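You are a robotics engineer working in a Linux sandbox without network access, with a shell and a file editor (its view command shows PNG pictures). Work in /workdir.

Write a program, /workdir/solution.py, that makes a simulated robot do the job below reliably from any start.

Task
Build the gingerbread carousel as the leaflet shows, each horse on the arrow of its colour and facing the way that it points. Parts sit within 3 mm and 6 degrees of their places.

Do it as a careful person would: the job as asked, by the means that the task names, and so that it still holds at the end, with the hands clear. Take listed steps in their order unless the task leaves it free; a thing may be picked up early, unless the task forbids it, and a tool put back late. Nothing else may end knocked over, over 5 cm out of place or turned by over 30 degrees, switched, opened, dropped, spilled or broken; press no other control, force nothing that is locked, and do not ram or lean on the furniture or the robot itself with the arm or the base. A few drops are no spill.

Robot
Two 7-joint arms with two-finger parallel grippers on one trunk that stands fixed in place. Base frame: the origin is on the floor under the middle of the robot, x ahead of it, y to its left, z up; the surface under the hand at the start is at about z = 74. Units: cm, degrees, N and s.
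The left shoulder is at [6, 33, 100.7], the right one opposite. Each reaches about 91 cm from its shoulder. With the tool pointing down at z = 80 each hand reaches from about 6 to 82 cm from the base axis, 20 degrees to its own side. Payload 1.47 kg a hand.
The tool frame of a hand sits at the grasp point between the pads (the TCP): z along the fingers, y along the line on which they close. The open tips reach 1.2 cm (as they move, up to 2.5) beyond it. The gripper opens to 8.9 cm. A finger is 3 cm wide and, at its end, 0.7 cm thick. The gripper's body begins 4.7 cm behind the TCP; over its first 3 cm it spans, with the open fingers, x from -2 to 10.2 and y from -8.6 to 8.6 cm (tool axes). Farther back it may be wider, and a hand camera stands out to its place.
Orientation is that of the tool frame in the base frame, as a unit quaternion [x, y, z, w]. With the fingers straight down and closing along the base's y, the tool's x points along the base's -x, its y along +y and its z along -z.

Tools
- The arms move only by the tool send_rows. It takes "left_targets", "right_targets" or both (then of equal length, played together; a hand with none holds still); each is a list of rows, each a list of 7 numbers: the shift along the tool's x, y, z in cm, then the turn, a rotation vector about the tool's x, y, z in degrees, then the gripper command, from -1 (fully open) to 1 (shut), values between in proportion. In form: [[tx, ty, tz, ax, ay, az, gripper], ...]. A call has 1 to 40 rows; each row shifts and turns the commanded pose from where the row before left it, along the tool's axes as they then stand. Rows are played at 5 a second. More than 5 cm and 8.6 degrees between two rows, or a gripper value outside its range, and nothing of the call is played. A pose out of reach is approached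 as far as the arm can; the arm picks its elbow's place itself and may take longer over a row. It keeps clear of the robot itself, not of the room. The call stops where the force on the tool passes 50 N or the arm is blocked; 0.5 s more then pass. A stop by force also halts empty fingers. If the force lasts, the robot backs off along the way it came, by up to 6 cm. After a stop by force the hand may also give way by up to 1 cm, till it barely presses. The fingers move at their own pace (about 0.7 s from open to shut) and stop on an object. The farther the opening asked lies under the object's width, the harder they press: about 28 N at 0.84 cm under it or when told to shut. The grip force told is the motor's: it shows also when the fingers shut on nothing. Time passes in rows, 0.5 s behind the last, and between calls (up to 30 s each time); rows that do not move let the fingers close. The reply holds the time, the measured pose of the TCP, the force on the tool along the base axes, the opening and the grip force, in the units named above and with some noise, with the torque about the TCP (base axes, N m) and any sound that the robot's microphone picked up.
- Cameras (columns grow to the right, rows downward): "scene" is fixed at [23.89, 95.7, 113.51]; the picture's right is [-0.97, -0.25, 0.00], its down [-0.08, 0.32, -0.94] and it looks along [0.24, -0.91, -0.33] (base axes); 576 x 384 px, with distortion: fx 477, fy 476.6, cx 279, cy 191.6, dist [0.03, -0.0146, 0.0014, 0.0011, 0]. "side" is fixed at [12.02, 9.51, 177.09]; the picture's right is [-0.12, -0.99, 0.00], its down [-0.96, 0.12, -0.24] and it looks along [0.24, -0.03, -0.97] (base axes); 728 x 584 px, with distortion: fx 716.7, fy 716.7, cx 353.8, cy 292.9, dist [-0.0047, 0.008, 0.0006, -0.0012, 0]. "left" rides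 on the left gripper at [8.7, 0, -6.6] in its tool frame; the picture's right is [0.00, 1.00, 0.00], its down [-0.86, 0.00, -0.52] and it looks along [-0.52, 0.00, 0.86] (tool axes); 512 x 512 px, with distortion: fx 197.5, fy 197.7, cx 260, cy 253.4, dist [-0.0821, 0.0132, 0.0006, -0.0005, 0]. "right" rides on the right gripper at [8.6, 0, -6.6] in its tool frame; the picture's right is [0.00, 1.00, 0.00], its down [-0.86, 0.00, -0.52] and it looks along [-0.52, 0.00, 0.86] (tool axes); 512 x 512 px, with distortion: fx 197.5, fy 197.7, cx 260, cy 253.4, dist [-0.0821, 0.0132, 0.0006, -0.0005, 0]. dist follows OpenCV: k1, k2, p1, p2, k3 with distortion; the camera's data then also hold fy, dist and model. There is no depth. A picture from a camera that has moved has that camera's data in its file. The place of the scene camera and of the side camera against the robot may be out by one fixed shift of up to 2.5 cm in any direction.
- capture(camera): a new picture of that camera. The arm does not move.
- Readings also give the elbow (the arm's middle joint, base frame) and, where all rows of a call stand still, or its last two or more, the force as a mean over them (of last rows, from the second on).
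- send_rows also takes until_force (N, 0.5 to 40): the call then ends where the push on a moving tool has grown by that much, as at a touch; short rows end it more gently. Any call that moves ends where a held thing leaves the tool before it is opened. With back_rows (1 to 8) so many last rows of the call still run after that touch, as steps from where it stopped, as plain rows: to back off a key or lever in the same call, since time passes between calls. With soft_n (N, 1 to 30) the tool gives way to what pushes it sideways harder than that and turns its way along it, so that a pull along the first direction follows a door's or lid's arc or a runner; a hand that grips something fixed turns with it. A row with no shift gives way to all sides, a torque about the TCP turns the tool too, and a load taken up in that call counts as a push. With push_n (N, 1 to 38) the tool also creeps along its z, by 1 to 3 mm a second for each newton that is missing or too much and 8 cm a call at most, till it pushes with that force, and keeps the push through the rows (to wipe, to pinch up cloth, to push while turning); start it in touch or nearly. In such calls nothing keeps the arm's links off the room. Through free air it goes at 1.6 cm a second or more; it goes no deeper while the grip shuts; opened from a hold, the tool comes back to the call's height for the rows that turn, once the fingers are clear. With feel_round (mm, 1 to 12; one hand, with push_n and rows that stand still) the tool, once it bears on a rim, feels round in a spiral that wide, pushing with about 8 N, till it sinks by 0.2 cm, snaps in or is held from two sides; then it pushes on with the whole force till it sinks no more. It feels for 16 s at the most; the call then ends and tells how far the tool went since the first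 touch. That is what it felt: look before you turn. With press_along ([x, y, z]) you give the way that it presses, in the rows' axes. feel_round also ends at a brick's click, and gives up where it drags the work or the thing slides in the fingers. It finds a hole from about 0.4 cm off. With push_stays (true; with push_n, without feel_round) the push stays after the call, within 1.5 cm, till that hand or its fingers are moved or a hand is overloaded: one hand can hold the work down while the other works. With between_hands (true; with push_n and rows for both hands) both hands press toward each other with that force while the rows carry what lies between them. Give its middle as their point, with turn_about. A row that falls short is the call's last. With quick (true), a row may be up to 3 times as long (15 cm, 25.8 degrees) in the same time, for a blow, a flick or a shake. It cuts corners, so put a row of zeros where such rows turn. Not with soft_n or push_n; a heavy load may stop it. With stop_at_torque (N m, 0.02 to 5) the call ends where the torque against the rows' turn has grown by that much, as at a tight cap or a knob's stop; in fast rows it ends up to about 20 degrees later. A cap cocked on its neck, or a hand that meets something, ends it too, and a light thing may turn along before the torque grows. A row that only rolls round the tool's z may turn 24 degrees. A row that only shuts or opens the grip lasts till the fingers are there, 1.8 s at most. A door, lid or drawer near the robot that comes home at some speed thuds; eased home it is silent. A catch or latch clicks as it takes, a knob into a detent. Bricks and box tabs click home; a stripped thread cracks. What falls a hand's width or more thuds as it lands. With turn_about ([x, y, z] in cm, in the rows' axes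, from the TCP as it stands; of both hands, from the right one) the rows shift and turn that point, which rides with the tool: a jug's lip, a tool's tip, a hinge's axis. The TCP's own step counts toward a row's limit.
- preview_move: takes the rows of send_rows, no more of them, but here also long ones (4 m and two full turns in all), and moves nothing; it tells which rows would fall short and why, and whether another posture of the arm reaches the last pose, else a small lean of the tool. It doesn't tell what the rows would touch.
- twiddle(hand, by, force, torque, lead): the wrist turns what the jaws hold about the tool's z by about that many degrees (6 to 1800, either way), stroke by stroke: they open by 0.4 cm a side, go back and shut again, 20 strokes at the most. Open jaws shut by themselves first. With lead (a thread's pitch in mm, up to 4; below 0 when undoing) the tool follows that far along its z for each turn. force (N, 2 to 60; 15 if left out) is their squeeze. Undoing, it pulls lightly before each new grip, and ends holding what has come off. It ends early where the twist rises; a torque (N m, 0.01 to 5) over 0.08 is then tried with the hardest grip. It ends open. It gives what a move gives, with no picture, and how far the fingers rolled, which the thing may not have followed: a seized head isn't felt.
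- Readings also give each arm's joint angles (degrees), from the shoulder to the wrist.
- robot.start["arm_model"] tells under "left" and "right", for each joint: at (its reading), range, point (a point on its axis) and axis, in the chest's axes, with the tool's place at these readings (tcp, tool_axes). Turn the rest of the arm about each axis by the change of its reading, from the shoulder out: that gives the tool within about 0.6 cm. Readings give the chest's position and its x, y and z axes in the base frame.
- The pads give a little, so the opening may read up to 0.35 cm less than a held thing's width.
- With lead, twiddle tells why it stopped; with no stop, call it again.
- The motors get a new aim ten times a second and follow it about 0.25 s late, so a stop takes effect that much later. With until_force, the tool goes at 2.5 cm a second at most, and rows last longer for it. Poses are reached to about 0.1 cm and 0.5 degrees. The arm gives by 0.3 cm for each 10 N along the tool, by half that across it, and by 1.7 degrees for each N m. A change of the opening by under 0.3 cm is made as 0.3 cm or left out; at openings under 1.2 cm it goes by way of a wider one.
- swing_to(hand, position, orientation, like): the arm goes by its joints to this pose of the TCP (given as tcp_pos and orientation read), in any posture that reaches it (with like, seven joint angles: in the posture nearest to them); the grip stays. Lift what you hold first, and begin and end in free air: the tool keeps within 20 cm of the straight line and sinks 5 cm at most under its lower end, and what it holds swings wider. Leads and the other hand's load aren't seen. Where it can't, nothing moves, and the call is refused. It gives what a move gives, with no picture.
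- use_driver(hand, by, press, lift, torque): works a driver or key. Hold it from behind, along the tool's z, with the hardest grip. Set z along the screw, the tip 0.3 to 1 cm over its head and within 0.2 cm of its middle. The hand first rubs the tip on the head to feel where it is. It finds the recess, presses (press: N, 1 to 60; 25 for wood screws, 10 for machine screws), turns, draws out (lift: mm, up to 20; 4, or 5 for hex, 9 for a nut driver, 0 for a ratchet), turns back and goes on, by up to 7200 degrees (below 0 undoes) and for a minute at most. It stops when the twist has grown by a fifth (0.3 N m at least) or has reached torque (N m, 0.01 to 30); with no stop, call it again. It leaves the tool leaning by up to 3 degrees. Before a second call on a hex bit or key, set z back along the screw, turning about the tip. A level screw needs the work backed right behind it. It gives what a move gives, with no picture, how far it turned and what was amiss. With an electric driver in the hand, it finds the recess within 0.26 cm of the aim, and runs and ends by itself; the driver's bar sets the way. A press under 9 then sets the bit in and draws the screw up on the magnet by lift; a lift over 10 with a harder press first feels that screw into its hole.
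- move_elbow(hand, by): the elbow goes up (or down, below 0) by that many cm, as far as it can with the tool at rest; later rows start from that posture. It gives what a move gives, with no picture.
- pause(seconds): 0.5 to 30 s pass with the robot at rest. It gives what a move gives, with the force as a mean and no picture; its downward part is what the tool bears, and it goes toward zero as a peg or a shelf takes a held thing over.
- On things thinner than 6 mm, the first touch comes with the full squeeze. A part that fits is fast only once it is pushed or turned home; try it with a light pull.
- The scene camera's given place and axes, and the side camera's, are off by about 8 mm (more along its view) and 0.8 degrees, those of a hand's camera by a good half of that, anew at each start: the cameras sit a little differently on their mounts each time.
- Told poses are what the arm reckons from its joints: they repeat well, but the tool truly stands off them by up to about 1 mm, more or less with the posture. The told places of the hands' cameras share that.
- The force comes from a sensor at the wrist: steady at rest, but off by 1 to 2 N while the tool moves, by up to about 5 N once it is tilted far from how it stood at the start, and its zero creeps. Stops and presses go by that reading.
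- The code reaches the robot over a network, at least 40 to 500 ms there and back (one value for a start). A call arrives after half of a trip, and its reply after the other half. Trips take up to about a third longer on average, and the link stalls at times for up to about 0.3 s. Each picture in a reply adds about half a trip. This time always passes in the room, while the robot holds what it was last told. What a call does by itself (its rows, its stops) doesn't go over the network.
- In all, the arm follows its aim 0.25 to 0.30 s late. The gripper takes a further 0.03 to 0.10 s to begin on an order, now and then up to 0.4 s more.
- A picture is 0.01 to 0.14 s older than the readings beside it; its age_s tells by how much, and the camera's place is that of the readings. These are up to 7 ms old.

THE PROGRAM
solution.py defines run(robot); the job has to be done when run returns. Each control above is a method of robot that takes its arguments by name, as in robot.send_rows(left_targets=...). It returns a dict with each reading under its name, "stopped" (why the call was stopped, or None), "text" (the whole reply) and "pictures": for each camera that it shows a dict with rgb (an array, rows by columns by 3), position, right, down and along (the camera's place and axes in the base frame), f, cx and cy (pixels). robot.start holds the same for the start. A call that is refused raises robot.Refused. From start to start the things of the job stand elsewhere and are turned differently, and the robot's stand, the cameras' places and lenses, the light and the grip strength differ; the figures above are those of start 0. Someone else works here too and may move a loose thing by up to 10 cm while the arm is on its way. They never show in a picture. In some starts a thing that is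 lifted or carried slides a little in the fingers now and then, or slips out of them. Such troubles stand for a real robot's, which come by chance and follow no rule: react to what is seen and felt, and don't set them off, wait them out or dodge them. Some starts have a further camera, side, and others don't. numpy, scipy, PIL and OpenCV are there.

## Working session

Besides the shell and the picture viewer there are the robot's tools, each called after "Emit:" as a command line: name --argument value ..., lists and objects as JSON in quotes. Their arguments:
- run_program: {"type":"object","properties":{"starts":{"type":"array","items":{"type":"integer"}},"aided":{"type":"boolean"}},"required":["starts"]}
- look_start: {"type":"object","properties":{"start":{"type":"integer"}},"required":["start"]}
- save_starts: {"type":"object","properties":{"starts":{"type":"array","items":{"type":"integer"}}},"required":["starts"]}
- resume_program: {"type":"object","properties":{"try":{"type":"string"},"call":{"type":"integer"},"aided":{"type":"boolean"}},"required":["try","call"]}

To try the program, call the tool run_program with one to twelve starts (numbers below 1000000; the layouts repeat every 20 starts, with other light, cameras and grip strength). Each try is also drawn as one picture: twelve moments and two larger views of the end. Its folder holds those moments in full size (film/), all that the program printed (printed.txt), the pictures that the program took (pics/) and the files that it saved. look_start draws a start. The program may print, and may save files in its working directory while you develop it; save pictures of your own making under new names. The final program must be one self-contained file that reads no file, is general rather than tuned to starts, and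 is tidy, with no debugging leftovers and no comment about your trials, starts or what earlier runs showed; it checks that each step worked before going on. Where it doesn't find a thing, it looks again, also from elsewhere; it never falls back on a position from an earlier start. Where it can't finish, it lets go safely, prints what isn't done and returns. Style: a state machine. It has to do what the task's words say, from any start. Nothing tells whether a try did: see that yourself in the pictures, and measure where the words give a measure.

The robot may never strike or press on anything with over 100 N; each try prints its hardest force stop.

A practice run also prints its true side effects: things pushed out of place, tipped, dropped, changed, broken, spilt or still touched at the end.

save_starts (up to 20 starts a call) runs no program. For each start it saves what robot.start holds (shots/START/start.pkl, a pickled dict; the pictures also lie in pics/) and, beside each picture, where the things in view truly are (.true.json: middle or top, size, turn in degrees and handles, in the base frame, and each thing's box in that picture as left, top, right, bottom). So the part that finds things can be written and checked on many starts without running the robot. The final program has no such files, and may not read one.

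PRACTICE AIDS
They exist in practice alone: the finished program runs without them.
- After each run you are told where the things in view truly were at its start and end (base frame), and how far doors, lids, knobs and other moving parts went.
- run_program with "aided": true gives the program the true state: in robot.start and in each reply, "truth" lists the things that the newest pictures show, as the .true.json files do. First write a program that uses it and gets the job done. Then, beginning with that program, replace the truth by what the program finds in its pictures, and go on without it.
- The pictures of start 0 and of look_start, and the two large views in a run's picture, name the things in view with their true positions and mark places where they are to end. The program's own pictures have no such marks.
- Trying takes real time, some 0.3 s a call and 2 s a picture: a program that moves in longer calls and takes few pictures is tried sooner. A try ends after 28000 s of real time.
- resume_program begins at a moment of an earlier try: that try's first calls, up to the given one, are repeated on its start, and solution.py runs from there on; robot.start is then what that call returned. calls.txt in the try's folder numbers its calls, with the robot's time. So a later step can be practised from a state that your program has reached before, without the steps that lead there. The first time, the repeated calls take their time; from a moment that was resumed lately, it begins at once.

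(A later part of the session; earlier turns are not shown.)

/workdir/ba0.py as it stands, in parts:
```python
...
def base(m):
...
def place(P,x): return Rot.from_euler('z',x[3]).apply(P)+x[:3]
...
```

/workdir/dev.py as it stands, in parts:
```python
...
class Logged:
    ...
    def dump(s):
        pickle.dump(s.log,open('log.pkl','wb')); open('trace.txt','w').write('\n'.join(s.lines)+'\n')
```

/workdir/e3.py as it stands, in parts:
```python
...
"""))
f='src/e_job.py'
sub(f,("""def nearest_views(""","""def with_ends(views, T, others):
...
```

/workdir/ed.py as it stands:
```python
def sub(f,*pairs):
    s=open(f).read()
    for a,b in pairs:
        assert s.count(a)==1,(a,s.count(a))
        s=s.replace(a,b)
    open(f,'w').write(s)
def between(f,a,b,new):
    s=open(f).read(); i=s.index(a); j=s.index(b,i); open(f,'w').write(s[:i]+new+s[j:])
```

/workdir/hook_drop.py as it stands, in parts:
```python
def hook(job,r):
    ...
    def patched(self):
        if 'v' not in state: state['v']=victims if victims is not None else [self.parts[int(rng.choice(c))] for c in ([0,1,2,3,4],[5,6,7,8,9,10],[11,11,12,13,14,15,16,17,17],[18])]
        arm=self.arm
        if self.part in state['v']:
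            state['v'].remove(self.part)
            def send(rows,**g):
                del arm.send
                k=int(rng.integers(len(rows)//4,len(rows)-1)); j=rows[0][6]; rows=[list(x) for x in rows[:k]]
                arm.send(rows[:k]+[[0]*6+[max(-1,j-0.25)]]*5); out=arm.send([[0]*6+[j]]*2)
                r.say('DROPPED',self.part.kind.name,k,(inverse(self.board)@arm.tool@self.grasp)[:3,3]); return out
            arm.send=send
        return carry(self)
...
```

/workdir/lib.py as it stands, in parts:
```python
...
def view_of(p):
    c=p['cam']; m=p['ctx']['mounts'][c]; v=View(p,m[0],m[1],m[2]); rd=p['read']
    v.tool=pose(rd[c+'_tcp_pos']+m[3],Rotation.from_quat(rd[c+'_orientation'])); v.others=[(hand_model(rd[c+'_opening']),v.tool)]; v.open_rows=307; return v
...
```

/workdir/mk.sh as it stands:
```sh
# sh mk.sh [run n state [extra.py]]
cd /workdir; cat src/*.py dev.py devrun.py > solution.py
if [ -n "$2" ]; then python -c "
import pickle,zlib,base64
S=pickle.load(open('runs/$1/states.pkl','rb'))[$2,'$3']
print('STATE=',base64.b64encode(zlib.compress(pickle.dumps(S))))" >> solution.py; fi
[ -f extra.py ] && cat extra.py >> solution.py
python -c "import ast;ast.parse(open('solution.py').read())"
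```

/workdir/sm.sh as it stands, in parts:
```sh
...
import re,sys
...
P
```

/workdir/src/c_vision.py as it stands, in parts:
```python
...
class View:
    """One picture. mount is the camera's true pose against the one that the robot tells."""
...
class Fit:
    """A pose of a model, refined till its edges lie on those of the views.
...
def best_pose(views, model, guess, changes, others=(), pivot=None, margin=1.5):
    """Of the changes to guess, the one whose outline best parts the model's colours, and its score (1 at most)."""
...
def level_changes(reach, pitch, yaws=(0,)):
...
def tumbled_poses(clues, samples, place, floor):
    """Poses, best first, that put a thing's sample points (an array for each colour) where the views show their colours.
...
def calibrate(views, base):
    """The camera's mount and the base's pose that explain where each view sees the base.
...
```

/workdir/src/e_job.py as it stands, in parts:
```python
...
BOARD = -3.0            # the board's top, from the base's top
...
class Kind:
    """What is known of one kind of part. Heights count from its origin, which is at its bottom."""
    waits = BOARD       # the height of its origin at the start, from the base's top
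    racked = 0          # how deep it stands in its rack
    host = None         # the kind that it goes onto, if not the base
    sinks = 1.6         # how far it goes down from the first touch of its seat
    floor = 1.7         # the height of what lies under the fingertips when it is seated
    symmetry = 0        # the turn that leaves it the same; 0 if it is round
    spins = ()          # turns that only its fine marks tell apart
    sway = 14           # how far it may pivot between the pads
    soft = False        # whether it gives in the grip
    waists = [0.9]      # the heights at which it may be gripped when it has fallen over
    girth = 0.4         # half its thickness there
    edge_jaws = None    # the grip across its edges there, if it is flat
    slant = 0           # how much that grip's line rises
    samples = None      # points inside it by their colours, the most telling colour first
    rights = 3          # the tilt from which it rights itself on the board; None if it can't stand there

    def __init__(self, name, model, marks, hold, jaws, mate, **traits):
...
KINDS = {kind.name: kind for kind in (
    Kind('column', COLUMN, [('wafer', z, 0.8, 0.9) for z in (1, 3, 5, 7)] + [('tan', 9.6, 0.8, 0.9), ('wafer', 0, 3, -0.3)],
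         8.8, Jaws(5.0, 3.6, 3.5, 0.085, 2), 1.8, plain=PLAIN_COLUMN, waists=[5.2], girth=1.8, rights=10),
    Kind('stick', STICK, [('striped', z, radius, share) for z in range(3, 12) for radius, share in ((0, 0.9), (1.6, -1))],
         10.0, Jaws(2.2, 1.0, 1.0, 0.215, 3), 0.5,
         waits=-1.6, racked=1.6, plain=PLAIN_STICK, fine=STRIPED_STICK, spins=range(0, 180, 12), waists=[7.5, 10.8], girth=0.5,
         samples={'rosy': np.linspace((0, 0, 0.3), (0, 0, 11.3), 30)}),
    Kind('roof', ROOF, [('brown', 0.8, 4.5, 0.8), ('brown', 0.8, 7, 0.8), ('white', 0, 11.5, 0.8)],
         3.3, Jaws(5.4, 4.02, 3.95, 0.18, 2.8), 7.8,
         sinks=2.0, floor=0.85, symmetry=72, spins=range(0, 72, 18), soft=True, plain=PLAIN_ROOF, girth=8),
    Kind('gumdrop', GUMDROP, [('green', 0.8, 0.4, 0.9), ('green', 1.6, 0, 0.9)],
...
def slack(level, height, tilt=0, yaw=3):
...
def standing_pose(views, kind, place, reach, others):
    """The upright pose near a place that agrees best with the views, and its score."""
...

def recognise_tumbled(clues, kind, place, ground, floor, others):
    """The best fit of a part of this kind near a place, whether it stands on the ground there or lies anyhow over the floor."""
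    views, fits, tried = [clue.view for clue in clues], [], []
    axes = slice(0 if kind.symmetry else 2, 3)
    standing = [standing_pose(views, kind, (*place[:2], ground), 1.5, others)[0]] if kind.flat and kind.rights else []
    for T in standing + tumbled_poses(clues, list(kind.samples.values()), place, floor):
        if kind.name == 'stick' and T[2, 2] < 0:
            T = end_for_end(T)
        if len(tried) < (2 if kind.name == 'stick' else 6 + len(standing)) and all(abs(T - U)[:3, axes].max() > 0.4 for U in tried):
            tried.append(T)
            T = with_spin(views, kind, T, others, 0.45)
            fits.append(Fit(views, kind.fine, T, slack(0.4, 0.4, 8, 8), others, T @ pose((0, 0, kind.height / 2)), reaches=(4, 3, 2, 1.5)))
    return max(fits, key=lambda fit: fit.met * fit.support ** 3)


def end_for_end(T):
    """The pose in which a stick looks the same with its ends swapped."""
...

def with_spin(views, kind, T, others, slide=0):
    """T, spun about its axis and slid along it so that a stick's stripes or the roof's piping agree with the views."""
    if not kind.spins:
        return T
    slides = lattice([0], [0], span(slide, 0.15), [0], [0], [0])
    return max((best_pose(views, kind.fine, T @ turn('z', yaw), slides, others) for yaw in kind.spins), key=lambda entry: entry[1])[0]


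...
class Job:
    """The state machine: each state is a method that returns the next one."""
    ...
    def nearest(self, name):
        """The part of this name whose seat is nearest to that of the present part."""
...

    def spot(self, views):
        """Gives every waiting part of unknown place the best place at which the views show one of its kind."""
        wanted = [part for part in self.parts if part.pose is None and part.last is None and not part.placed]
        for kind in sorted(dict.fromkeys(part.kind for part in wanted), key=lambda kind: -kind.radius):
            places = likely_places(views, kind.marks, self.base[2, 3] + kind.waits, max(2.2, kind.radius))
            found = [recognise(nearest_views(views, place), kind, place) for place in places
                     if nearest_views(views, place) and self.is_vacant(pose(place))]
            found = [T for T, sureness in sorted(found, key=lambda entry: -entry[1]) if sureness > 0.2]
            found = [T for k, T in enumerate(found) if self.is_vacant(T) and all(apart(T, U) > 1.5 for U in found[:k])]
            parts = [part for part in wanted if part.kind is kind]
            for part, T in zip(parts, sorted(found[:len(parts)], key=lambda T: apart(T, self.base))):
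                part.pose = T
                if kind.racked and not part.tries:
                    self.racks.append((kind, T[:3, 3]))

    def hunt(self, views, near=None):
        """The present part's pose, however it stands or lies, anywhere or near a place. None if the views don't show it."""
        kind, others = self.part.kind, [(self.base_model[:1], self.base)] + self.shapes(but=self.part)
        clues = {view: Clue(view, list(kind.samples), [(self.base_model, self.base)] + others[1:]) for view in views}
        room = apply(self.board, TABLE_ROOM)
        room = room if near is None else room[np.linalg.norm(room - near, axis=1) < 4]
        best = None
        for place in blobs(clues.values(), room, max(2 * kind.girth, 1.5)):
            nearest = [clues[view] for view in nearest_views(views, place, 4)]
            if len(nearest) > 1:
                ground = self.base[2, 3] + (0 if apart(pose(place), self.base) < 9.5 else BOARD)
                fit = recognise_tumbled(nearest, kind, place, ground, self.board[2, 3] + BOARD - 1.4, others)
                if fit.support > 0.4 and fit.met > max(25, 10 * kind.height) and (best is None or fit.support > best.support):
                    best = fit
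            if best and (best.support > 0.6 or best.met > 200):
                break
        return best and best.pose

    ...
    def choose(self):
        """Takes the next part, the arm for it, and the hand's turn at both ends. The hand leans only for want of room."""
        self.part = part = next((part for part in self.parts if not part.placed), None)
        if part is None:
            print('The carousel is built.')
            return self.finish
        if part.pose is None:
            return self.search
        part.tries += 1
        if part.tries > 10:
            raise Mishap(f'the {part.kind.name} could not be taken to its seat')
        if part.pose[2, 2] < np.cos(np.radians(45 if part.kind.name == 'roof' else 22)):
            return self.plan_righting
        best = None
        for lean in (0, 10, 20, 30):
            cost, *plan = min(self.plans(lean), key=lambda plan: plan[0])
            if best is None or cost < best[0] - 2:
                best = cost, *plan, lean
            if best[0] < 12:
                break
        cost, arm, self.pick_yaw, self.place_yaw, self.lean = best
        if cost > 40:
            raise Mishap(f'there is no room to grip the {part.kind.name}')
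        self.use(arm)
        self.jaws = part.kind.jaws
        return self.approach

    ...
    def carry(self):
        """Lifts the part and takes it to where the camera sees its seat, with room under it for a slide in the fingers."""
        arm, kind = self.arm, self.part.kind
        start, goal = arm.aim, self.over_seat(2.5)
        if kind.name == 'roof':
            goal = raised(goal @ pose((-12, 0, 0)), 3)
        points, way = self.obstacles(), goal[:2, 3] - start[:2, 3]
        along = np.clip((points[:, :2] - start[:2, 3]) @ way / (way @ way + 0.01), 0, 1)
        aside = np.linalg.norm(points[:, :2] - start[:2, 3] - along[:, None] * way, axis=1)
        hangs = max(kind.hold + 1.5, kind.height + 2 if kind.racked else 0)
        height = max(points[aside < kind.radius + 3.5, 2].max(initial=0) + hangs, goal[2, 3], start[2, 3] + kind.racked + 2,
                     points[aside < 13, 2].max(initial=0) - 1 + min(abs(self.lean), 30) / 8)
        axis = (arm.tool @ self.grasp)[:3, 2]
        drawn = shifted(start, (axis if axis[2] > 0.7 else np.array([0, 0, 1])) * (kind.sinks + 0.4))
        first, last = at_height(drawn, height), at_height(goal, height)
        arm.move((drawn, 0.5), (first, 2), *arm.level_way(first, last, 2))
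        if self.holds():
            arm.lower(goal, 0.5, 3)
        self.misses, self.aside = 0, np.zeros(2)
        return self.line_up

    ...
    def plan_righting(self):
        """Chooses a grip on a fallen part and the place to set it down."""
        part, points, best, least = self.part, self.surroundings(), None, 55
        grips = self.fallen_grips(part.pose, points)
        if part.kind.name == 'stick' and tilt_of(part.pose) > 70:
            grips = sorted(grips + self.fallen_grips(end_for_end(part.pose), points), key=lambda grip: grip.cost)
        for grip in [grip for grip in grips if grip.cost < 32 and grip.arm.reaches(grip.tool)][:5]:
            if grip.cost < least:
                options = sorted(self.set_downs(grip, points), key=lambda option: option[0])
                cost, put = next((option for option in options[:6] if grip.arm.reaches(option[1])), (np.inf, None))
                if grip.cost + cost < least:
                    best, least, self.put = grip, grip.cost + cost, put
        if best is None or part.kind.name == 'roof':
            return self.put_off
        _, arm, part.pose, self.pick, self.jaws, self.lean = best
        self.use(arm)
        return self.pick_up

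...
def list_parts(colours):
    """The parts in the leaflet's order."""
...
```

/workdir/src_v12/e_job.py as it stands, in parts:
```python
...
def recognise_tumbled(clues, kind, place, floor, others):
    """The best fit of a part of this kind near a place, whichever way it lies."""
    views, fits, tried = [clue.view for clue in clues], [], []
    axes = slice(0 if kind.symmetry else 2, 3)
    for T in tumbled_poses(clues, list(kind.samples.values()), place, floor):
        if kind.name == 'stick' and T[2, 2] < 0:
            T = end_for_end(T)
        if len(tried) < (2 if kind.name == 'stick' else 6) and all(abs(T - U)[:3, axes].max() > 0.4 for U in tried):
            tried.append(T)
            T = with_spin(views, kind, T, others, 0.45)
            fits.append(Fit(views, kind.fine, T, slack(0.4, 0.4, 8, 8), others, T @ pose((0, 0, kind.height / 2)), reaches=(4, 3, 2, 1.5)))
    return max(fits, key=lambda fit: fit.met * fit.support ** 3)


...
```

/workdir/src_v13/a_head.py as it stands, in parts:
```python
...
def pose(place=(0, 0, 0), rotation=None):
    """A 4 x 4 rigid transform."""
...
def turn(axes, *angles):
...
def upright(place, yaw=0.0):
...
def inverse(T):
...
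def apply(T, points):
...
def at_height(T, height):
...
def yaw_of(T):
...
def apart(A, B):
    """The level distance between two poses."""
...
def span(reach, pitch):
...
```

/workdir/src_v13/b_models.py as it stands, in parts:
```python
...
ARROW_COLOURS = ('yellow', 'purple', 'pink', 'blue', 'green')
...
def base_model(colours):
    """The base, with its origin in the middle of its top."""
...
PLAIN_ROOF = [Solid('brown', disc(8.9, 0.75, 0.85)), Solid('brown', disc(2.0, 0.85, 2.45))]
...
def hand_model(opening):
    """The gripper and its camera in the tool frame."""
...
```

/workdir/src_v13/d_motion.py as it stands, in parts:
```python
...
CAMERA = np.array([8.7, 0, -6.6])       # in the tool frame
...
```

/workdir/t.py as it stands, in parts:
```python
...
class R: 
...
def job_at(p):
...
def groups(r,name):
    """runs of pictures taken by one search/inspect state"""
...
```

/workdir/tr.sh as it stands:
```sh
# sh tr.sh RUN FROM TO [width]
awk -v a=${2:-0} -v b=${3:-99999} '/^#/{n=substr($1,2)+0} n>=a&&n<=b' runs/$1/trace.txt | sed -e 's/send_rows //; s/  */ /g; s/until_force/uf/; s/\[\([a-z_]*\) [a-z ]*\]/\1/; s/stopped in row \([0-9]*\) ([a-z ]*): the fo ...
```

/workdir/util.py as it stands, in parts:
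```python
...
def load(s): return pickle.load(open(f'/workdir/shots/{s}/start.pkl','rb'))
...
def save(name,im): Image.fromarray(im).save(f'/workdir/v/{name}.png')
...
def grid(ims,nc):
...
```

```bash
cd /workdir; sh sm.sh 036_start69 | head -4; grep -n "carry stick" runs/036_start69/trace.txt | grep "g0\.[0-4]" | cut -c1-200; grep -B3 "^== line_up stick -> lost" runs/036_start69/trace.txt | cut -c1-150; python - <<'E'
import glob,re
for f in sorted(glob.glob('/workdir/runs/03[0-6]*/trace.txt')):
    s=open(f).read()
    if 'DROPPED' in s: continue
    n=len(re.findall(r'-> lost',s))
    if n: print(f,re.findall(r'== (.*?) -> lost n (\d+)',s))
E
```

```text
#220 t506.8 [carry stick] send_rows right 29 [38.97, -15.36, 96.45] e(-10.65 -17.19 0.06) F[-0.5, -0.2, -0.5] o0.76 g0.1 stopped in row 17 (right hand): the held thing left the tool; the com
== line_up stick -> lost n 221 cpu 2.6 grasp [ 1.502 -0.167 11.595] tilt 8.4
== lost stick -> search n 223 cpu 0.0 
== search stick -> inspect n 238 cpu 69.8 [('stick', ([-4.6, -19.9], 46)), ('stick', ([-11.5, -35.4], 0)), ('stick', ([-11.5, -40.0], 0
369:#220 t506.8 [carry stick] send_rows right 29  [38.97, -15.36, 96.45] e(-10.65 -17.19 0.06) F[-0.5, -0.2, -0.5] o0.76 g0.1 stopped in row 17 (right hand): the held thing left the tool; the commande
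   fit stick sup 0.17 n 218 [-0.012 -0.077 -0.15   0.427 -1.45  -0.733 -0.054] rel [ -2.011 -15.967   6.46 ] yaw 119.7 tilt 8.2
   fit stick sup 0.16 n 192 [-0.009 -0.072 -0.004  0.654 -0.052  0.16  -0.044] rel [ -3.091 -17.047   8.007] yaw 118.7 tilt 0.8
   fit stick sup 0.19 n 201 [-0.236 -0.059  0.121  0.425 -0.831 -0.052 -0.072] rel [ -3.297 -17.309   6.998] yaw 119.1 tilt 10.2
== line_up stick -> lost n 221 cpu 2.6  grasp [ 1.502 -0.167 11.595] tilt 8.4
/workdir/runs/036_start69/trace.txt [('line_up stick', '221')]
```

```bash
cd /workdir; cat > off.py <<'E'
from lib import *
import json,os
from PIL import Image
def pics(run):
    out=[]
    for f in sorted(glob.glob(f'runs/{run}/pics/*.png')):
        n,cam=os.path.basename(f)[:-4].split('_'); p=json.load(open(f[:-4]+'.json')); p.update(n=int(n),cam=cam,file=f); out.append(p)
    return out
def V(p,*a):
    return View({**p,'rgb':np.array(Image.open(p['file']).convert('RGB'))},*a)
BM=base_model(list(ARROW_COLOURS))
def calib(P,cam,base):
    fits=[]; guess=base
    for p in [p for p in P if p['cam']==cam and p['n']>0][:7]:
        v=V(p); T,_=best_pose([v],BM,guess,level_changes(3,0.25,span(3,3)),margin=2)
        f=Fit([v],BM,T,(1,1,1,2,2,2),reaches=(4,3,2,1.5))
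        if f.support>.6: fits.append((v,f)); guess=at_height(base,f.pose[2,3])
    m,b,mis=calibrate(fits,base); return m,b,np.median([v.cast for v,_ in fits],axis=0),mis
E
cat > a.py <<'E'
from off import *
from t import R,job_at
P=pics('042_start92'); m,b,cast,mis=calib(P,'left',upright((43.4,7.9,78.4))); print(b[:3,3],mis)
r=R(); job=Job(r); job.board=job.base=b; job.base_model=BM; job.parts=list_parts(list(ARROW_COLOURS))
for p in job.parts[:11]: p.placed=True
job.part=job.parts[11]
def hv(p,o):
    v=V(p,m,np.zeros(3),cast); c=v.told; R_=np.c_[(0,1,0),(-.857,0,-.515),(-.515,0,.857)]
    tool=c@inverse(pose(CAMERA,Rotation.from_matrix(R_))); v.tool=tool; v.others=[(hand_model(o),tool)]; v.open_rows=307; return v
W=[hv(p,5.4) for p in P[-6:]]
pickle.dump(dict(b=b,W=W),open('roof92.pkl','wb')) if 0 else 0
init=Fit.__init__
def fi(s,*a,**k):
    init(s,*a,**k); print('  fit',f'{s.support:.2f} {s.met:.0f}',s.pose[:3,3],s.pose[:3,2],yaw_of(s.pose)%72)
Fit.__init__=fi
t=time.time(); T=job.hunt(W[:3]); print(T[:3,3],T[:3,2],time.time()-t)
T=job.hunt(W[3:],apply(T,(0,0,1.2))); print(T[:3,3],T[:3,2],time.time()-t)
E
python a.py
```

```text
[43.537  8.047 78.407] 0.9181783063989939
  fit 0.89 2948 [43.86  37.866 75.345] [ 0.002 -0.     1.   ] 71.69705096555711
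  fit 0.78 2539 [43.868 37.874 75.321] [0.003 0.002 1.   ] 71.45737093451
  fit 0.43 337 [43.912 37.798 74.783] [-0.011  0.009 -1.   ] 58.14774914482183
  fit 0.66 538 [43.413 37.846 75.423] [ 0.068  0.    -0.998] 55.79254141009893
  fit 0.94 787 [43.843 37.888 76.001] [-0.001 -0.004 -1.   ] 71.32356164976397
  fit 0.89 2938 [43.86  37.866 75.345] [ 0.002 -0.     1.   ] 71.69628455070769
[43.86  37.866 75.345] [ 0.002 -0.     1.   ] 10.20492959022522
  fit 0.77 3552 [43.87  37.809 75.348] [ 0.002 -0.003  1.   ] 71.6472733010025
  fit 0.07 84 [43.096 38.285 81.09 ] [ 0.43  -0.539 -0.724] 29.491613926910574
  fit 0.06 256 [43.261 37.641 78.537] [0.601 0.212 0.771] 57.927510082652006
  fit 0.06 283 [45.211 36.821 79.128] [-0.443  0.504  0.742] 70.44794917140868
  fit 0.10 121 [43.989 37.434 80.508] [ 0.372  0.481 -0.794] 12.663486066108419
  fit 0.09 403 [43.726 37.731 78.346] [ 0.035 -0.514  0.857] 6.738804327094542
[43.87  37.809 75.348] [ 0.002 -0.003  1.   ] 23.37148642539978
```

```bash
cd /workdir; cat > b.py <<'E'
from ed import *
f='src/e_job.py'
between(f,'def recognise_tumbled','def with_spin','''def recognise_tumbled(clues, kind, guesses, place, floor, others):
    """The best fit of a part of this kind near a place, from these guesses and from any way in which it may lie."""
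    views, fits, tried = [clue.view for clue in clues], [], []
    axes, most = slice(0 if kind.symmetry else 2, 3), len(guesses) + (6 if kind.flip is None else 2)
    for T in guesses + tumbled_poses(clues, list(kind.samples.values()), place, floor):
        if kind.flip is not None and T[2, 2] < 0:
            T = T @ kind.flip
        if len(tried) < most and all(abs(T - U)[:3, axes].max() > 0.4 for U in tried):
            tried.append(T)
            for model in [kind.model[:2]] * kind.soft + [kind.fine]:
                T = with_spin(views, kind, T, others, 0.45) if model is kind.fine else T
                fit = Fit(views, model, T, slack(0.4, 0.4, 8, 8), others, T @ pose((0, 0, kind.height / 2)), reaches=(4, 3, 2, 1.5))
                T = fit.pose
            fits.append(fit)
    return max(fits, key=lambda fit: fit.met * fit.support ** 3)


''')
sub(f,
("    spins = ()          # turns that only its fine marks tell apart\n","    spins = ()          # turns that only its fine marks tell apart\n    flip = None         # the turn upside down that leaves its outline much the same\n"),
("         samples={'rosy'","         flip=pose((0, 0, 11.6)) @ turn('xz', 180, 28), samples={'rosy'"),
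("soft=True, plain=PLAIN_ROOF, girth=8),","soft=True, plain=PLAIN_ROOF, girth=8,\n         flip=pose((0, 0, 0.85)) @ turn('x', 180)),"),
("end_for_end(part.pose)","part.pose @ part.kind.flip"),
('''                ground = self.base[2, 3] + (0 if apart(pose(place), self.base) < 9.5 else BOARD)
                fit = recognise_tumbled(nearest, kind, place, ground, self.board[2, 3] + BOARD - 1.4, others)
''','''                guesses = [] if self.part.pose is None else [self.part.pose]
                if kind.rights:
                    guesses.append(standing_pose([clue.view for clue in nearest], kind, self.ground(place), 1.5, others)[0])
                fit = recognise_tumbled(nearest, kind, guesses, place, self.board[2, 3] + BOARD - 1.4, others)
'''),
('''    def spot(self, views):''','''    def ground(self, place):
        """The point of the roof, the base or the board that lies under a place."""
        roof = self.nearest('roof')
        top = roof.seat[2, 3] + roof.kind.floor if roof.placed else 0
        return np.append(place[:2], self.base[2, 3] + (top if apart(pose(place), self.base) < 9.5 else BOARD))

    def spot(self, views):'''),
('''        hangs = max(kind.hold + 1.5, kind.height + 2 if kind.racked else 0)
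''','''        axis = (arm.tool @ self.grasp)[:3, 2]
        hangs = max(kind.hold + 1.5, kind.height + 2 if kind.racked else 0) + kind.radius * np.hypot(*axis[:2])
'''),
('''        axis = (arm.tool @ self.grasp)[:3, 2]
        drawn =''','''        drawn ='''),
)
E
python b.py; cat > a.py <<'E'
from t import *
print(abs(KINDS['stick'].flip-pose((0, 0, 11.6)) @ turn('x', 180) @ turn('z', -28)).max())
init=Fit.__init__
def fi(s,v,m,*a,**k):
    init(s,v,m,*a,**k); print('  fit',len(m),f'{s.support:.2f} {s.met:.0f}',s.pose[:3,3],s.pose[:3,2],round(yaw_of(s.pose)%72))
Fit.__init__=fi
for r in ('041_start78','037_start78'):
    G=groups(r,'roof'); job=job_at(G[0][1][0]); V=[view_of(p) for p in G[0][1]][:3]; t=time.time(); job.part.pose=None; T=job.hunt(V); print(r,T[:3,3],T[:3,2],time.time()-t)
    job.part.pose=T; V=[view_of(p) for p in G[1][1]][:3]; T=job.hunt(V,apply(T,(0,0,1.2))); print(r,T[:3,3],T[:3,2],time.time()-t)
E
python a.py
```

```text
5.749368466564468e-17
  fit 2 0.18 133 [36.443 21.072 76.595] [-0.038  0.184  0.982] 56
  fit 53 0.12 361 [36.38  21.268 76.571] [-0.091  0.135  0.987] 0
  fit 2 0.20 159 [36.462 22.535 80.401] [0.128 0.757 0.641] 36
  fit 53 0.13 398 [36.419 22.591 80.685] [0.125 0.757 0.641] 62
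  fit 2 0.61 537 [35.667 23.494 81.923] [-0.107  0.735  0.67 ] 37
  fit 53 0.30 932 [35.622 23.557 81.987] [-0.112  0.746  0.657] 41
  fit 2 0.16 123 [36.626 20.839 76.878] [-0.084  0.167  0.982] 38
  fit 53 0.12 382 [36.847 21.183 77.297] [-0.069  0.181  0.981] 19
  fit 2 0.14 119 [36.796 21.006 79.055] [-0.205  0.554  0.807] 59
  fit 53 0.10 321 [36.951 21.062 79.224] [-0.192  0.56   0.806] 40
  fit 2 0.36 320 [36.152 23.123 82.026] [-0.04   0.7    0.713] 36
  fit 53 0.80 2628 [35.751 23.079 82.054] [-0.094  0.689  0.719] 63
041_start78 [35.751 23.079 82.054] [-0.094  0.689  0.719] 19.79612684249878
  fit 2 0.67 613 [35.781 23.006 82.053] [-0.099  0.71   0.697] 61
  fit 53 0.79 2648 [35.759 23.072 82.073] [-0.095  0.689  0.719] 63
  fit 2 0.17 136 [36.433 21.093 76.846] [-0.07   0.209  0.975] 46
  fit 53 0.11 338 [36.433 21.156 76.9  ] [-0.068  0.171  0.983] 65
  fit 2 0.16 119 [36.788 23.625 82.775] [-0.214  0.932  0.292] 50
  fit 53 0.11 195 [36.651 23.977 82.908] [-0.206  0.931  0.302] 49
  fit 2 0.42 383 [36.325 22.83  81.319] [-0.044  0.673  0.739] 25
  fit 53 0.41 1365 [35.938 23.051 81.897] [-0.085  0.689  0.719] 38
041_start78 [35.759 23.072 82.073] [-0.095  0.689  0.719] 32.13482093811035
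  fit 2 0.60 493 [44.104 42.524 75.142] [-0.032  0.032  0.999] 72
  fit 53 0.90 2932 [43.889 42.32  75.399] [0.002 0.001 1.   ] 71
  fit 2 0.69 555 [44.086 42.047 74.605] [ 0.033 -0.045  0.998] 36
  fit 53 0.90 2945 [43.888 42.32  75.399] [0.002 0.001 1.   ] 71
  fit 2 0.67 544 [43.557 42.243 74.635] [-0.057 -0.009  0.998] 38
  fit 53 0.76 2486 [43.89  42.317 75.399] [0.003 0.    1.   ] 36
037_start78 [43.888 42.32  75.399] [0.002 0.001 1.   ] 9.565232515335083
  fit 2 0.40 449 [43.885 42.401 74.873] [0.003 0.007 1.   ] 3
  fit 53 0.51 2267 [43.888 42.358 75.433] [0.002 0.003 1.   ] 18
  fit 2 0.12 134 [45.269 40.333 75.195] [ 0.029 -0.045  0.999] 54
  fit 53 0.10 455 [45.283 40.377 75.026] [ 0.06  -0.112  0.992] 37
  fit 2 0.55 624 [43.678 42.657 75.475] [-0.022  0.04   0.999] 34
  fit 53 0.51 2311 [43.89  42.375 75.433] [0.002 0.005 1.   ] 17
  fit 2 0.41 456 [43.692 42.768 75.159] [-0.027  0.086  0.996] 5
  fit 53 0.53 2373 [43.84  42.484 75.419] [-0.004  0.021  1.   ] 1
037_start78 [43.84  42.484 75.419] [-0.004  0.021  1.   ] 23.710930585861206
```

```bash
cd /workdir; cat > b.py <<'E'
from ed import *
f='src/e_job.py'
between(f,'            for model in [kind.model[:2]]','    return max(fits, key','''            T = with_spin(views, kind, T, others, 0.45)
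            fits.append(Fit(views, kind.fine, T, slack(0.4, 0.4, 8, 8), others, T @ pose((0, 0, kind.height / 2)), reaches=(4, 3, 2, 1.5)))
''')
sub(f,("(6 if kind.flip is None else 2)","(2 if kind.name == 'stick' else 6)"))
E
python b.py; python a.py
```

```text
5.749368466564468e-17
  fit 53 0.11 305 [36.643 21.27  76.951] [-0.003  0.161  0.987] 54
  fit 53 0.16 481 [36.632 23.038 80.614] [0.124 0.737 0.664] 11
  fit 53 0.20 602 [35.888 23.362 81.12 ] [-0.07   0.766  0.639] 15
  fit 53 0.20 510 [35.923 22.407 82.044] [-0.206  0.902  0.379] 26
  fit 53 0.19 524 [35.922 22.836 81.369] [-0.167  0.86   0.482] 15
  fit 53 0.09 138 [37.637 23.066 83.2  ] [-0.524  0.849  0.065] 71
  fit 53 0.13 210 [37.808 22.006 82.603] [-0.22   0.967  0.127] 7
  fit 53 0.11 346 [36.746 21.272 76.887] [-0.062  0.152  0.986] 37
  fit 53 0.12 391 [37.25  21.379 79.669] [-0.148  0.627  0.765] 24
  fit 53 0.24 782 [36.44  23.108 81.655] [0.022 0.703 0.711] 7
  fit 53 0.15 342 [36.214 24.026 81.667] [0.024 0.933 0.36 ] 11
  fit 53 0.16 493 [37.077 22.791 80.814] [0.127 0.699 0.704] 53
  fit 53 0.14 462 [35.82  22.    80.343] [0.093 0.595 0.799] 62
  fit 53 0.12 201 [35.823 23.229 83.446] [-0.222  0.952  0.212] 60
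  fit 53 0.12 287 [34.426 20.719 75.797] [ 0.068 -0.014  0.998] 10
  fit 53 0.30 942 [35.743 23.571 81.841] [-0.094  0.747  0.659] 50
  fit 53 0.18 586 [37.381 22.344 80.356] [0.122 0.572 0.812] 4
  fit 53 0.09 139 [36.845 21.091 82.018] [-0.485  0.874  0.04 ] 66
  fit 53 0.13 373 [36.469 21.3   76.469] [-0.107  0.135  0.985] 1
  fit 53 0.12 304 [34.495 22.393 82.365] [-0.146  0.941  0.306] 29
  fit 53 0.12 355 [37.707 21.248 80.266] [0.334 0.538 0.774] 42
  fit 53 0.09 229 [36.392 23.671 75.277] [-0.048  0.094  0.994] 59
  fit 53 0.30 953 [35.613 23.501 81.981] [-0.126  0.743  0.658] 65
  fit 53 0.11 242 [36.767 23.175 82.588] [-0.162  0.946  0.28 ] 31
  fit 53 0.19 551 [35.992 23.059 81.317] [-0.097  0.798  0.595] 63
  fit 53 0.15 450 [36.993 23.582 81.072] [0.047 0.81  0.585] 69
  fit 53 0.20 595 [35.65  23.648 81.233] [-0.1    0.811  0.576] 67
  fit 53 0.09 147 [37.643 23.189 83.21 ] [-0.532  0.844  0.075] 70
  fit 53 0.12 257 [41.747 20.813 76.357] [-0.08   0.132  0.988] 65
  fit 53 0.24 751 [36.485 23.292 81.32 ] [0.02  0.718 0.696] 9
  fit 53 0.13 228 [36.511 23.391 83.286] [-0.203  0.958  0.203] 51
  fit 53 0.15 399 [36.112 22.026 82.336] [-0.1    0.941  0.323] 22
  fit 53 0.19 582 [36.145 22.477 80.886] [0.094 0.766 0.636] 59
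  fit 53 0.09 156 [36.609 22.785 82.838] [ 0.22  -0.975 -0.012] 14
  fit 53 0.16 533 [36.788 22.449 81.103] [0.078 0.637 0.767] 56Traceback (most recent call last):
  File "/workdir/a.py", line 8, in <module>
    G=groups(r,'roof'); job=job_at(G[0][1][0]); V=[view_of(p) for p in G[0][1]][:3]; t=time.time(); job.part.pose=None; T=job.hunt(V); print(r,T[:3,3],T[:3,2],time.time()-t)
                                                                                                                                               ~^^^^^^
TypeError: 'NoneType' object is not subscriptable
```

```bash
cd /workdir; cat > b.py <<'E'
from ed import *
f='src/e_job.py'
between(f,'def recognise_tumbled','def with_spin','''def recognise_tumbled(clues, kind, guesses, place, floor, others):
    """The best fit of a part of this kind near a place, from these guesses and from any way in which it may lie."""
    views, tried = [clue.view for clue in clues], []
    axes, most = slice(0 if kind.symmetry else 2, 3), len(guesses) + (2 if kind.name == 'stick' else 6)

    def fit_near(T):
        T = with_spin(views, kind, T, others, 0.45)
        return Fit(views, kind.fine, T, slack(0.4, 0.4, 8, 8), others, T @ pose((0, 0, kind.height / 2)), reaches=(4, 3, 2, 1.5))

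    def merit(fit):
        return fit.met * fit.support ** 3

    for T in guesses + tumbled_poses(clues, list(kind.samples.values()), place, floor):
        if kind.flip is not None and T[2, 2] < 0:
            T = T @ kind.flip
        if len(tried) < most and all(abs(T - U)[:3, axes].max() > 0.4 for U in tried):
            tried.append(T)
    best = max(map(fit_near, tried), key=merit)
    for _ in range(4):
        again = fit_near(best.pose)
        if merit(again) < 1.1 * merit(best):
            break
        best = again
    return best


''')
E
python b.py; sed -i "s/^    init(s,v,m,\*a,\*\*k); print/    init(s,v,m,*a,**k); s.support>.22 and print/" a.py; python a.py
```

```text
5.749368466564468e-17
  fit 53 0.30 934 [35.817 23.575 81.765] [-0.085  0.745  0.661] 67
  fit 53 0.31 958 [35.783 23.588 81.775] [-0.097  0.743  0.663] 7
  fit 53 0.30 949 [35.738 23.562 81.843] [-0.102  0.743  0.661] 6
  fit 53 0.24 782 [36.44  23.108 81.655] [0.022 0.703 0.711] 7
  fit 53 0.29 954 [36.318 23.131 81.703] [-0.018  0.698  0.716] 0
  fit 53 0.40 1316 [36.05  23.108 81.791] [-0.065  0.691  0.72 ] 66
  fit 53 0.80 2634 [35.75  23.078 82.052] [-0.095  0.689  0.719] 63
  fit 53 0.80 2634 [35.75  23.078 82.052] [-0.095  0.689  0.719] 63
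041_start78 [35.75  23.078 82.052] [-0.095  0.689  0.719] 43.674233198165894
  fit 53 0.79 2648 [35.759 23.072 82.073] [-0.095  0.689  0.719] 63
  fit 53 0.23 751 [36.824 22.816 81.085] [0.037 0.653 0.757] 50
  fit 53 0.23 715 [36.597 23.54  81.104] [0.013 0.748 0.663] 14
  fit 53 0.79 2648 [35.759 23.072 82.073] [-0.095  0.689  0.719] 63
041_start78 [35.759 23.072 82.073] [-0.095  0.689  0.719] 62.87204670906067
  fit 53 0.90 2934 [43.889 42.32  75.399] [0.002 0.001 1.   ] 71
  fit 53 0.73 2401 [43.891 42.315 75.39 ] [0.003 0.    1.   ] 36
  fit 53 0.89 2936 [43.888 42.32  75.401] [0.003 0.001 1.   ] 71
  fit 53 0.90 2943 [43.889 42.32  75.4  ] [0.002 0.001 1.   ] 71
  fit 53 0.69 2258 [43.889 42.32  75.403] [0.003 0.001 1.   ] 18
  fit 53 0.89 2927 [43.889 42.32  75.399] [0.003 0.001 1.   ] 71
  fit 53 0.89 2938 [43.889 42.32  75.4  ] [0.003 0.001 1.   ] 71
  fit 53 0.90 2944 [43.889 42.32  75.4  ] [0.002 0.001 1.   ] 71
037_start78 [43.889 42.32  75.4  ] [0.002 0.001 1.   ] 17.10796880722046
  fit 53 0.72 3214 [43.886 42.349 75.412] [0.001 0.001 1.   ] 71
  fit 53 0.36 1668 [43.852 42.379 75.801] [-0.025 -0.042  0.999] 37
  fit 53 0.24 1087 [43.624 42.848 75.338] [-0.04   0.091  0.995] 60
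  fit 53 0.22 1005 [43.935 42.723 75.733] [ 0.066 -0.153  0.986] 71
  fit 53 0.72 3214 [43.886 42.349 75.412] [0.001 0.001 1.   ] 71
037_start78 [43.886 42.349 75.412] [0.001 0.001 1.   ] 41.07638239860535
```

```bash
cd /workdir; cat > extra.py <<'E'
def STOP(job,r,state):
    job.__dict__.setdefault('cur',job.part)
    return state==job.choose and job.cur.placed or job.cur.tries>7
E
python -c "
import pickle
print([k for k in pickle.load(open('runs/041_start78/states.pkl','rb')) if k[1] in('search','inspect','lost')])"; sed -n '1,3p;$p' runs/041_start78/calls.txt; sh mk.sh 041_start78 367 search
```

```text
[(307, 'inspect'), (365, 'lost'), (367, 'search'), (373, 'inspect')]
1 4.6 s swing_to
2 10.6 s swing_to
3 10.8 s capture
386 863.8 s swing_to
```

Emit:
resume_program --try "041_start78" --call 367

```text
start 78: the program ran to its end; ended at 907 s after 40 calls; force stops 0; side effects: none; picture: runs/043_start78/film.png
truly, at the start (base frame, cm): gingerbread base middle [43.2, 12.4, 76.9], turned -90.0 degrees; pink gingerbread horse middle [45.9, -20.8, 79.0], turned 180.0 degrees; blue gingerbread horse middle [46.1, -5.2, 79.0], turned 0.0 degrees; green gingerbread horse middle [45.9, -26.0, 79.0], turned 0.0 degrees; yellow gingerbread horse middle [46.0, -10.4, 79.0], turned 180.0 degrees; purple gingerbread horse middle [46.0, -15.6, 79.0], turned 0.0 degrees; wafer column middle [28.9, 29.0, 80.8], turned -90.0 degrees; candy stick middle [31.5, -9.1, 82.6], turned -90.0 degrees; gumdrop middle [26.6, 22.9, 76.5], turned -90.0 degrees; candy stick middle [31.5, -13.7, 82.6], turned -90.0 degrees; gumdrop middle [26.6, 17.7, 76.5], turned -90.0 degrees; candy stick middle [31.4, -18.3, 82.6], turned -90.0 degrees; gumdrop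 middle [26.5, 12.5, 76.5], turned -90.0 degrees; candy stick middle [31.4, -22.9, 82.6], turned -90.0 degrees; gumdrop middle [26.5, 7.3, 76.5], turned -90.0 degrees; candy stick middle [31.4, -27.5, 82.6], turned -90.0 degrees
truly, at the end (base frame, cm): gingerbread base middle [43.2, 12.4, 76.9], turned -90.0 degrees; pink gingerbread horse middle [36.8, 12.5, 79.8], turned -90.0 degrees; blue gingerbread horse middle [41.2, 6.3, 79.8], turned -19.0 degrees; green gingerbread horse middle [48.4, 8.5, 79.8], turned 53.0 degrees; yellow gingerbread horse middle [48.4, 16.1, 79.8], turned 126.0 degrees; purple gingerbread horse middle [41.3, 18.5, 79.8], turned -163.0 degrees; wafer column middle [43.2, 12.3, 82.2], turned -106.0 degrees; candy stick middle [45.7, 19.8, 82.6], turned -55.0 degrees; gumdrop middle [26.6, 22.9, 76.5], turned -90.0 degrees; candy stick middle [36.9, 17.0, 82.6], turned -61.0 degrees; gumdrop middle [26.6, 17.7, 76.5], turned -90.0 degrees; candy stick middle [51.0, 12.3, 82.6], turned -78.0 degrees; gumdrop middle [26.5, 12.5, 76.5], turned -90.0 degrees; candy stick middle [36.9, 7.8, 82.6], turned -75.0 degrees; gumdrop middle [26.5, 7.3, 76.5], turned -90.0 degrees; candy stick middle [45.5, 5.0, 82.6], turned 4.0 degrees
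real 269 s
```

```bash
cd /workdir; sh tr.sh 043_start78 384 420 165 | grep -v "^ fit"; grep -B1 "^== check roof" runs/043_start78/trace.txt | cut -c1-170
```

```text
#384 t837.2 inspect left 2 [36.0, 23.66, 94.95] e(-0.03 -0.01 0.02) F[0.2, -0.9, -0.1] o5.4 g0.1 
== inspect roof -> choose n 385 cpu 21.4 mid [35.829 24.228 82.865] axis [-0.107 0.678 0.728] y [-0.933 0.184 -0.309]
== choose roof -> approach n 385 cpu 0.0 roof left 352 360 lean 0
#386 t859.8 approach left 2 [36.04, 23.69, 96.47] e(0.01 0.02 0.02) F[0.6, -0.7, -0.1] o5.4 g0.1 
#387 t862.9 approach swing_to left 0 [29.11, 24.29, 96.48] e(-6.92 0.62 0.03) F[0.6, -0.5, -0.2] o5.4 g0.0 
#389 t866.5 approach left 11 [35.44, 27.53, 86.2] e(0.04 0.03 -0.02) F[0.3, -0.7, -0.4] o5.4 g0.1 
== approach roof -> take n 390 cpu 1.9 
#391 t872.1 take left 15 {'uf': 3} [35.87, 25.67, 84.16] e(0.10 0.02 -0.07) F[0.2, -0.7, 0.0] o5.4 g0.0 
#392 t873.6 take left 1 [35.89, 25.65, 84.25] e(0.12 -0.00 0.02) F[0.1, -0.3, 0.2] o3.99 g0.2 
#393 t875.1 take left 2 [35.87, 25.65, 84.22] e(0.10 -0.00 -0.01) F[0.3, -0.2, -0.2] o3.93 g3.9 
== take roof -> carry n 393 cpu 0.0 grasp [-0.1 -0.005 3.284] tilt 0.2
#394 t880.5 carry left 23 [31.32, 12.35, 99.56] e(0.04 -0.06 -0.05) F[0.6, -0.5, -1.6] o3.93 g3.3 
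#395 t882.6 carry left 7 {'uf': 3} [31.29, 12.41, 97.12] e(0.01 -0.00 0.04) F[0.5, -0.8, -1.6] o3.93 g2.6 
== carry roof -> line_up n 395 cpu 0.0 
#397 t887.1 line_up left 10 [43.35, 12.38, 97.12] e(0.09 -0.01 0.04) F[0.3, -0.4, -1.7] o3.93 g2.2 
== line_up roof -> enter n 397 cpu 1.5 grasp [-0.057 0.049 3.351] tilt 0.1
#398 t891.1 enter left 16 {'uf': 2.5} [43.35, 12.35, 92.14] e(0.09 -0.04 0.03) m(0.09 -0.04 0.53) F[0.4, -0.5, -1.6] o3.93 g3.2 
#399 t892.6 enter left 4 {'uf': 2.5} [43.3, 12.47, 91.85] e(0.11 0.05 -0.03) m(0.04 0.08 0.24) F[0.3, -0.6, -1.5] o3.93 g2.3 
#400 t893.8 enter left 2 {'uf': 2.5} [43.23, 12.34, 91.95] e(0.07 -0.01 0.01) m(-0.03 -0.05 0.34) F[0.5, -0.5, -1.9] o3.93 g2.6 
#401 t894.9 enter left 2 {'uf': 2.5} [43.23, 12.35, 91.94] e(0.05 -0.03 0.04) m(-0.03 -0.04 0.33) F[0.4, -0.5, -1.7] o3.93 g2.6 
#402 t898.6 enter left 15 {'uf': 2.5} [43.21, 12.36, 90.87] e(0.03 -0.02 -0.10) m(-0.05 -0.03 -0.74) F[0.5, -0.7, -1.7] o3.93 g2.8 
== enter roof -> sink n 403 cpu 1.9 miss [-0.064 -0.001 -0.735] grasp [-0.067 0.019 3.346] tilt 0.1
#404 t904.3 sink left 14 {'uf': 2.5} [43.24, 12.39, 89.76] e(0.06 0.01 0.00) m(-0.03 0.03 -1.85) F[0.5, -0.9, -1.8] o3.93 g2.4 
== sink roof -> release n 404 cpu 0.0 miss [-0.034 0.029 -1.845]
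#405 t905.5 release left 1 [43.25, 12.38, 89.79] e(0.07 0.00 0.03) F[0.4, -0.6, -0.4] o5.4 g0.0 
#406 t907.0 release left 4 [43.21, 12.4, 92.88] e(0.03 0.02 0.01) F[0.3, -0.5, -0.2] o5.4 g0.1 
== release roof -> check n 406 cpu 0.0 
== check roof -> choose n 407 cpu 0.5 
   fit roof sup 0.88 n 1500 [-0.     0.008 -0.043 -0.027  0.13  -0.086 -0.005] rel [-0.     0.008  7.957] yaw -0.1 tilt 0.1
== check roof -> choose n 407 cpu 0.5 
```

```bash
cd /workdir; python - <<'E'
from ed import *
sub('src/e_job.py',("np.radians(45 if part.kind.name == 'roof' else 22)","np.radians(55 if part.kind.name == 'roof' else 22)"),("axis if axis[2] > 0.7 else","axis if axis[2] > 0.55 else"))
E
cp -r src src_v14; cat > ends.py <<'E'
import sys,glob,json,numpy as np,cv2
from PIL import Image
from util import save,grid
ims=[]
for d in sorted(glob.glob(f'runs/{sys.argv[1]}_start*'),key=lambda d:int(d.split('start')[1])):
    a=np.array(Image.open(sorted(glob.glob(d+'/film/*.png'))[-1]).convert('RGB')); h,w=a.shape[:2]
    r=a.astype(int); g=((r[...,1]>r[...,0]+25)&(r[...,1]>r[...,2]+15)); g[:,:int(.25*w)]=0; g[:int(.25*h)]=0
    ys,xs=np.nonzero(g); cx,cy=int(np.median(xs)),int(np.median(ys))+int(.04*h); s=int(.21*h)
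    a=cv2.resize(a[max(cy-s,0):cy+s,max(cx-s,0):cx+s],(270,270),interpolation=cv2.INTER_CUBIC)
    b=np.array(Image.open(sorted(glob.glob(d+'/pics/*.png'))[-1]).convert('RGB'))[100:400,106:406]
    im=np.hstack([a,cv2.resize(b,(270,270),interpolation=cv2.INTER_AREA)]); cv2.putText(im,d.split('start')[1],(3,18),0,.7,(255,0,0),2); ims.append(im)
save('ends',grid(ims,3))
E
python ends.py 042
```

```text
(no output)
```

View /workdir/v/ends.png

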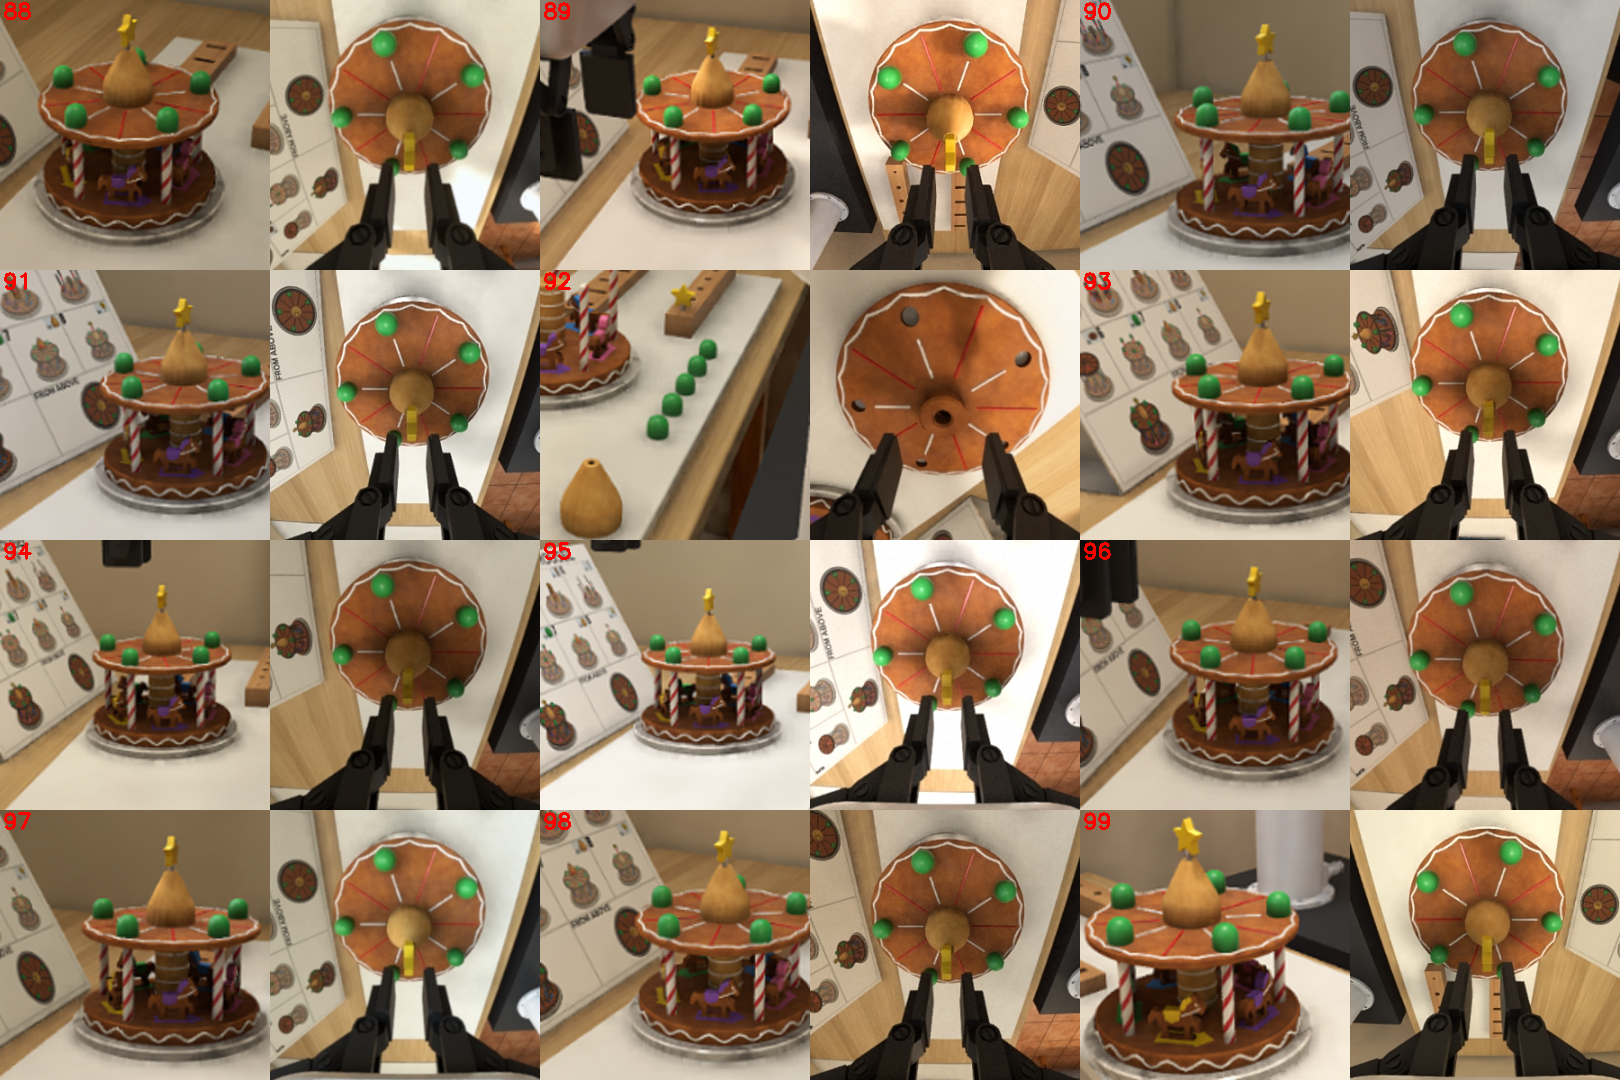

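```bash
cd /workdir; cp hook_drop.py extra.py; sed -i 's/^SEED=2/SEED=3/; s/\[11,11,12,13,14,15,16,17,17\],\[18\]/[11],[12,13,14,15,16,17,17,17],[18]/' extra.py; tail -1 extra.py; grep -c "\[11\],\[12" extra.py; sh mk.sh
```

```text
SEED=3; VICTIMS=[]
1
```

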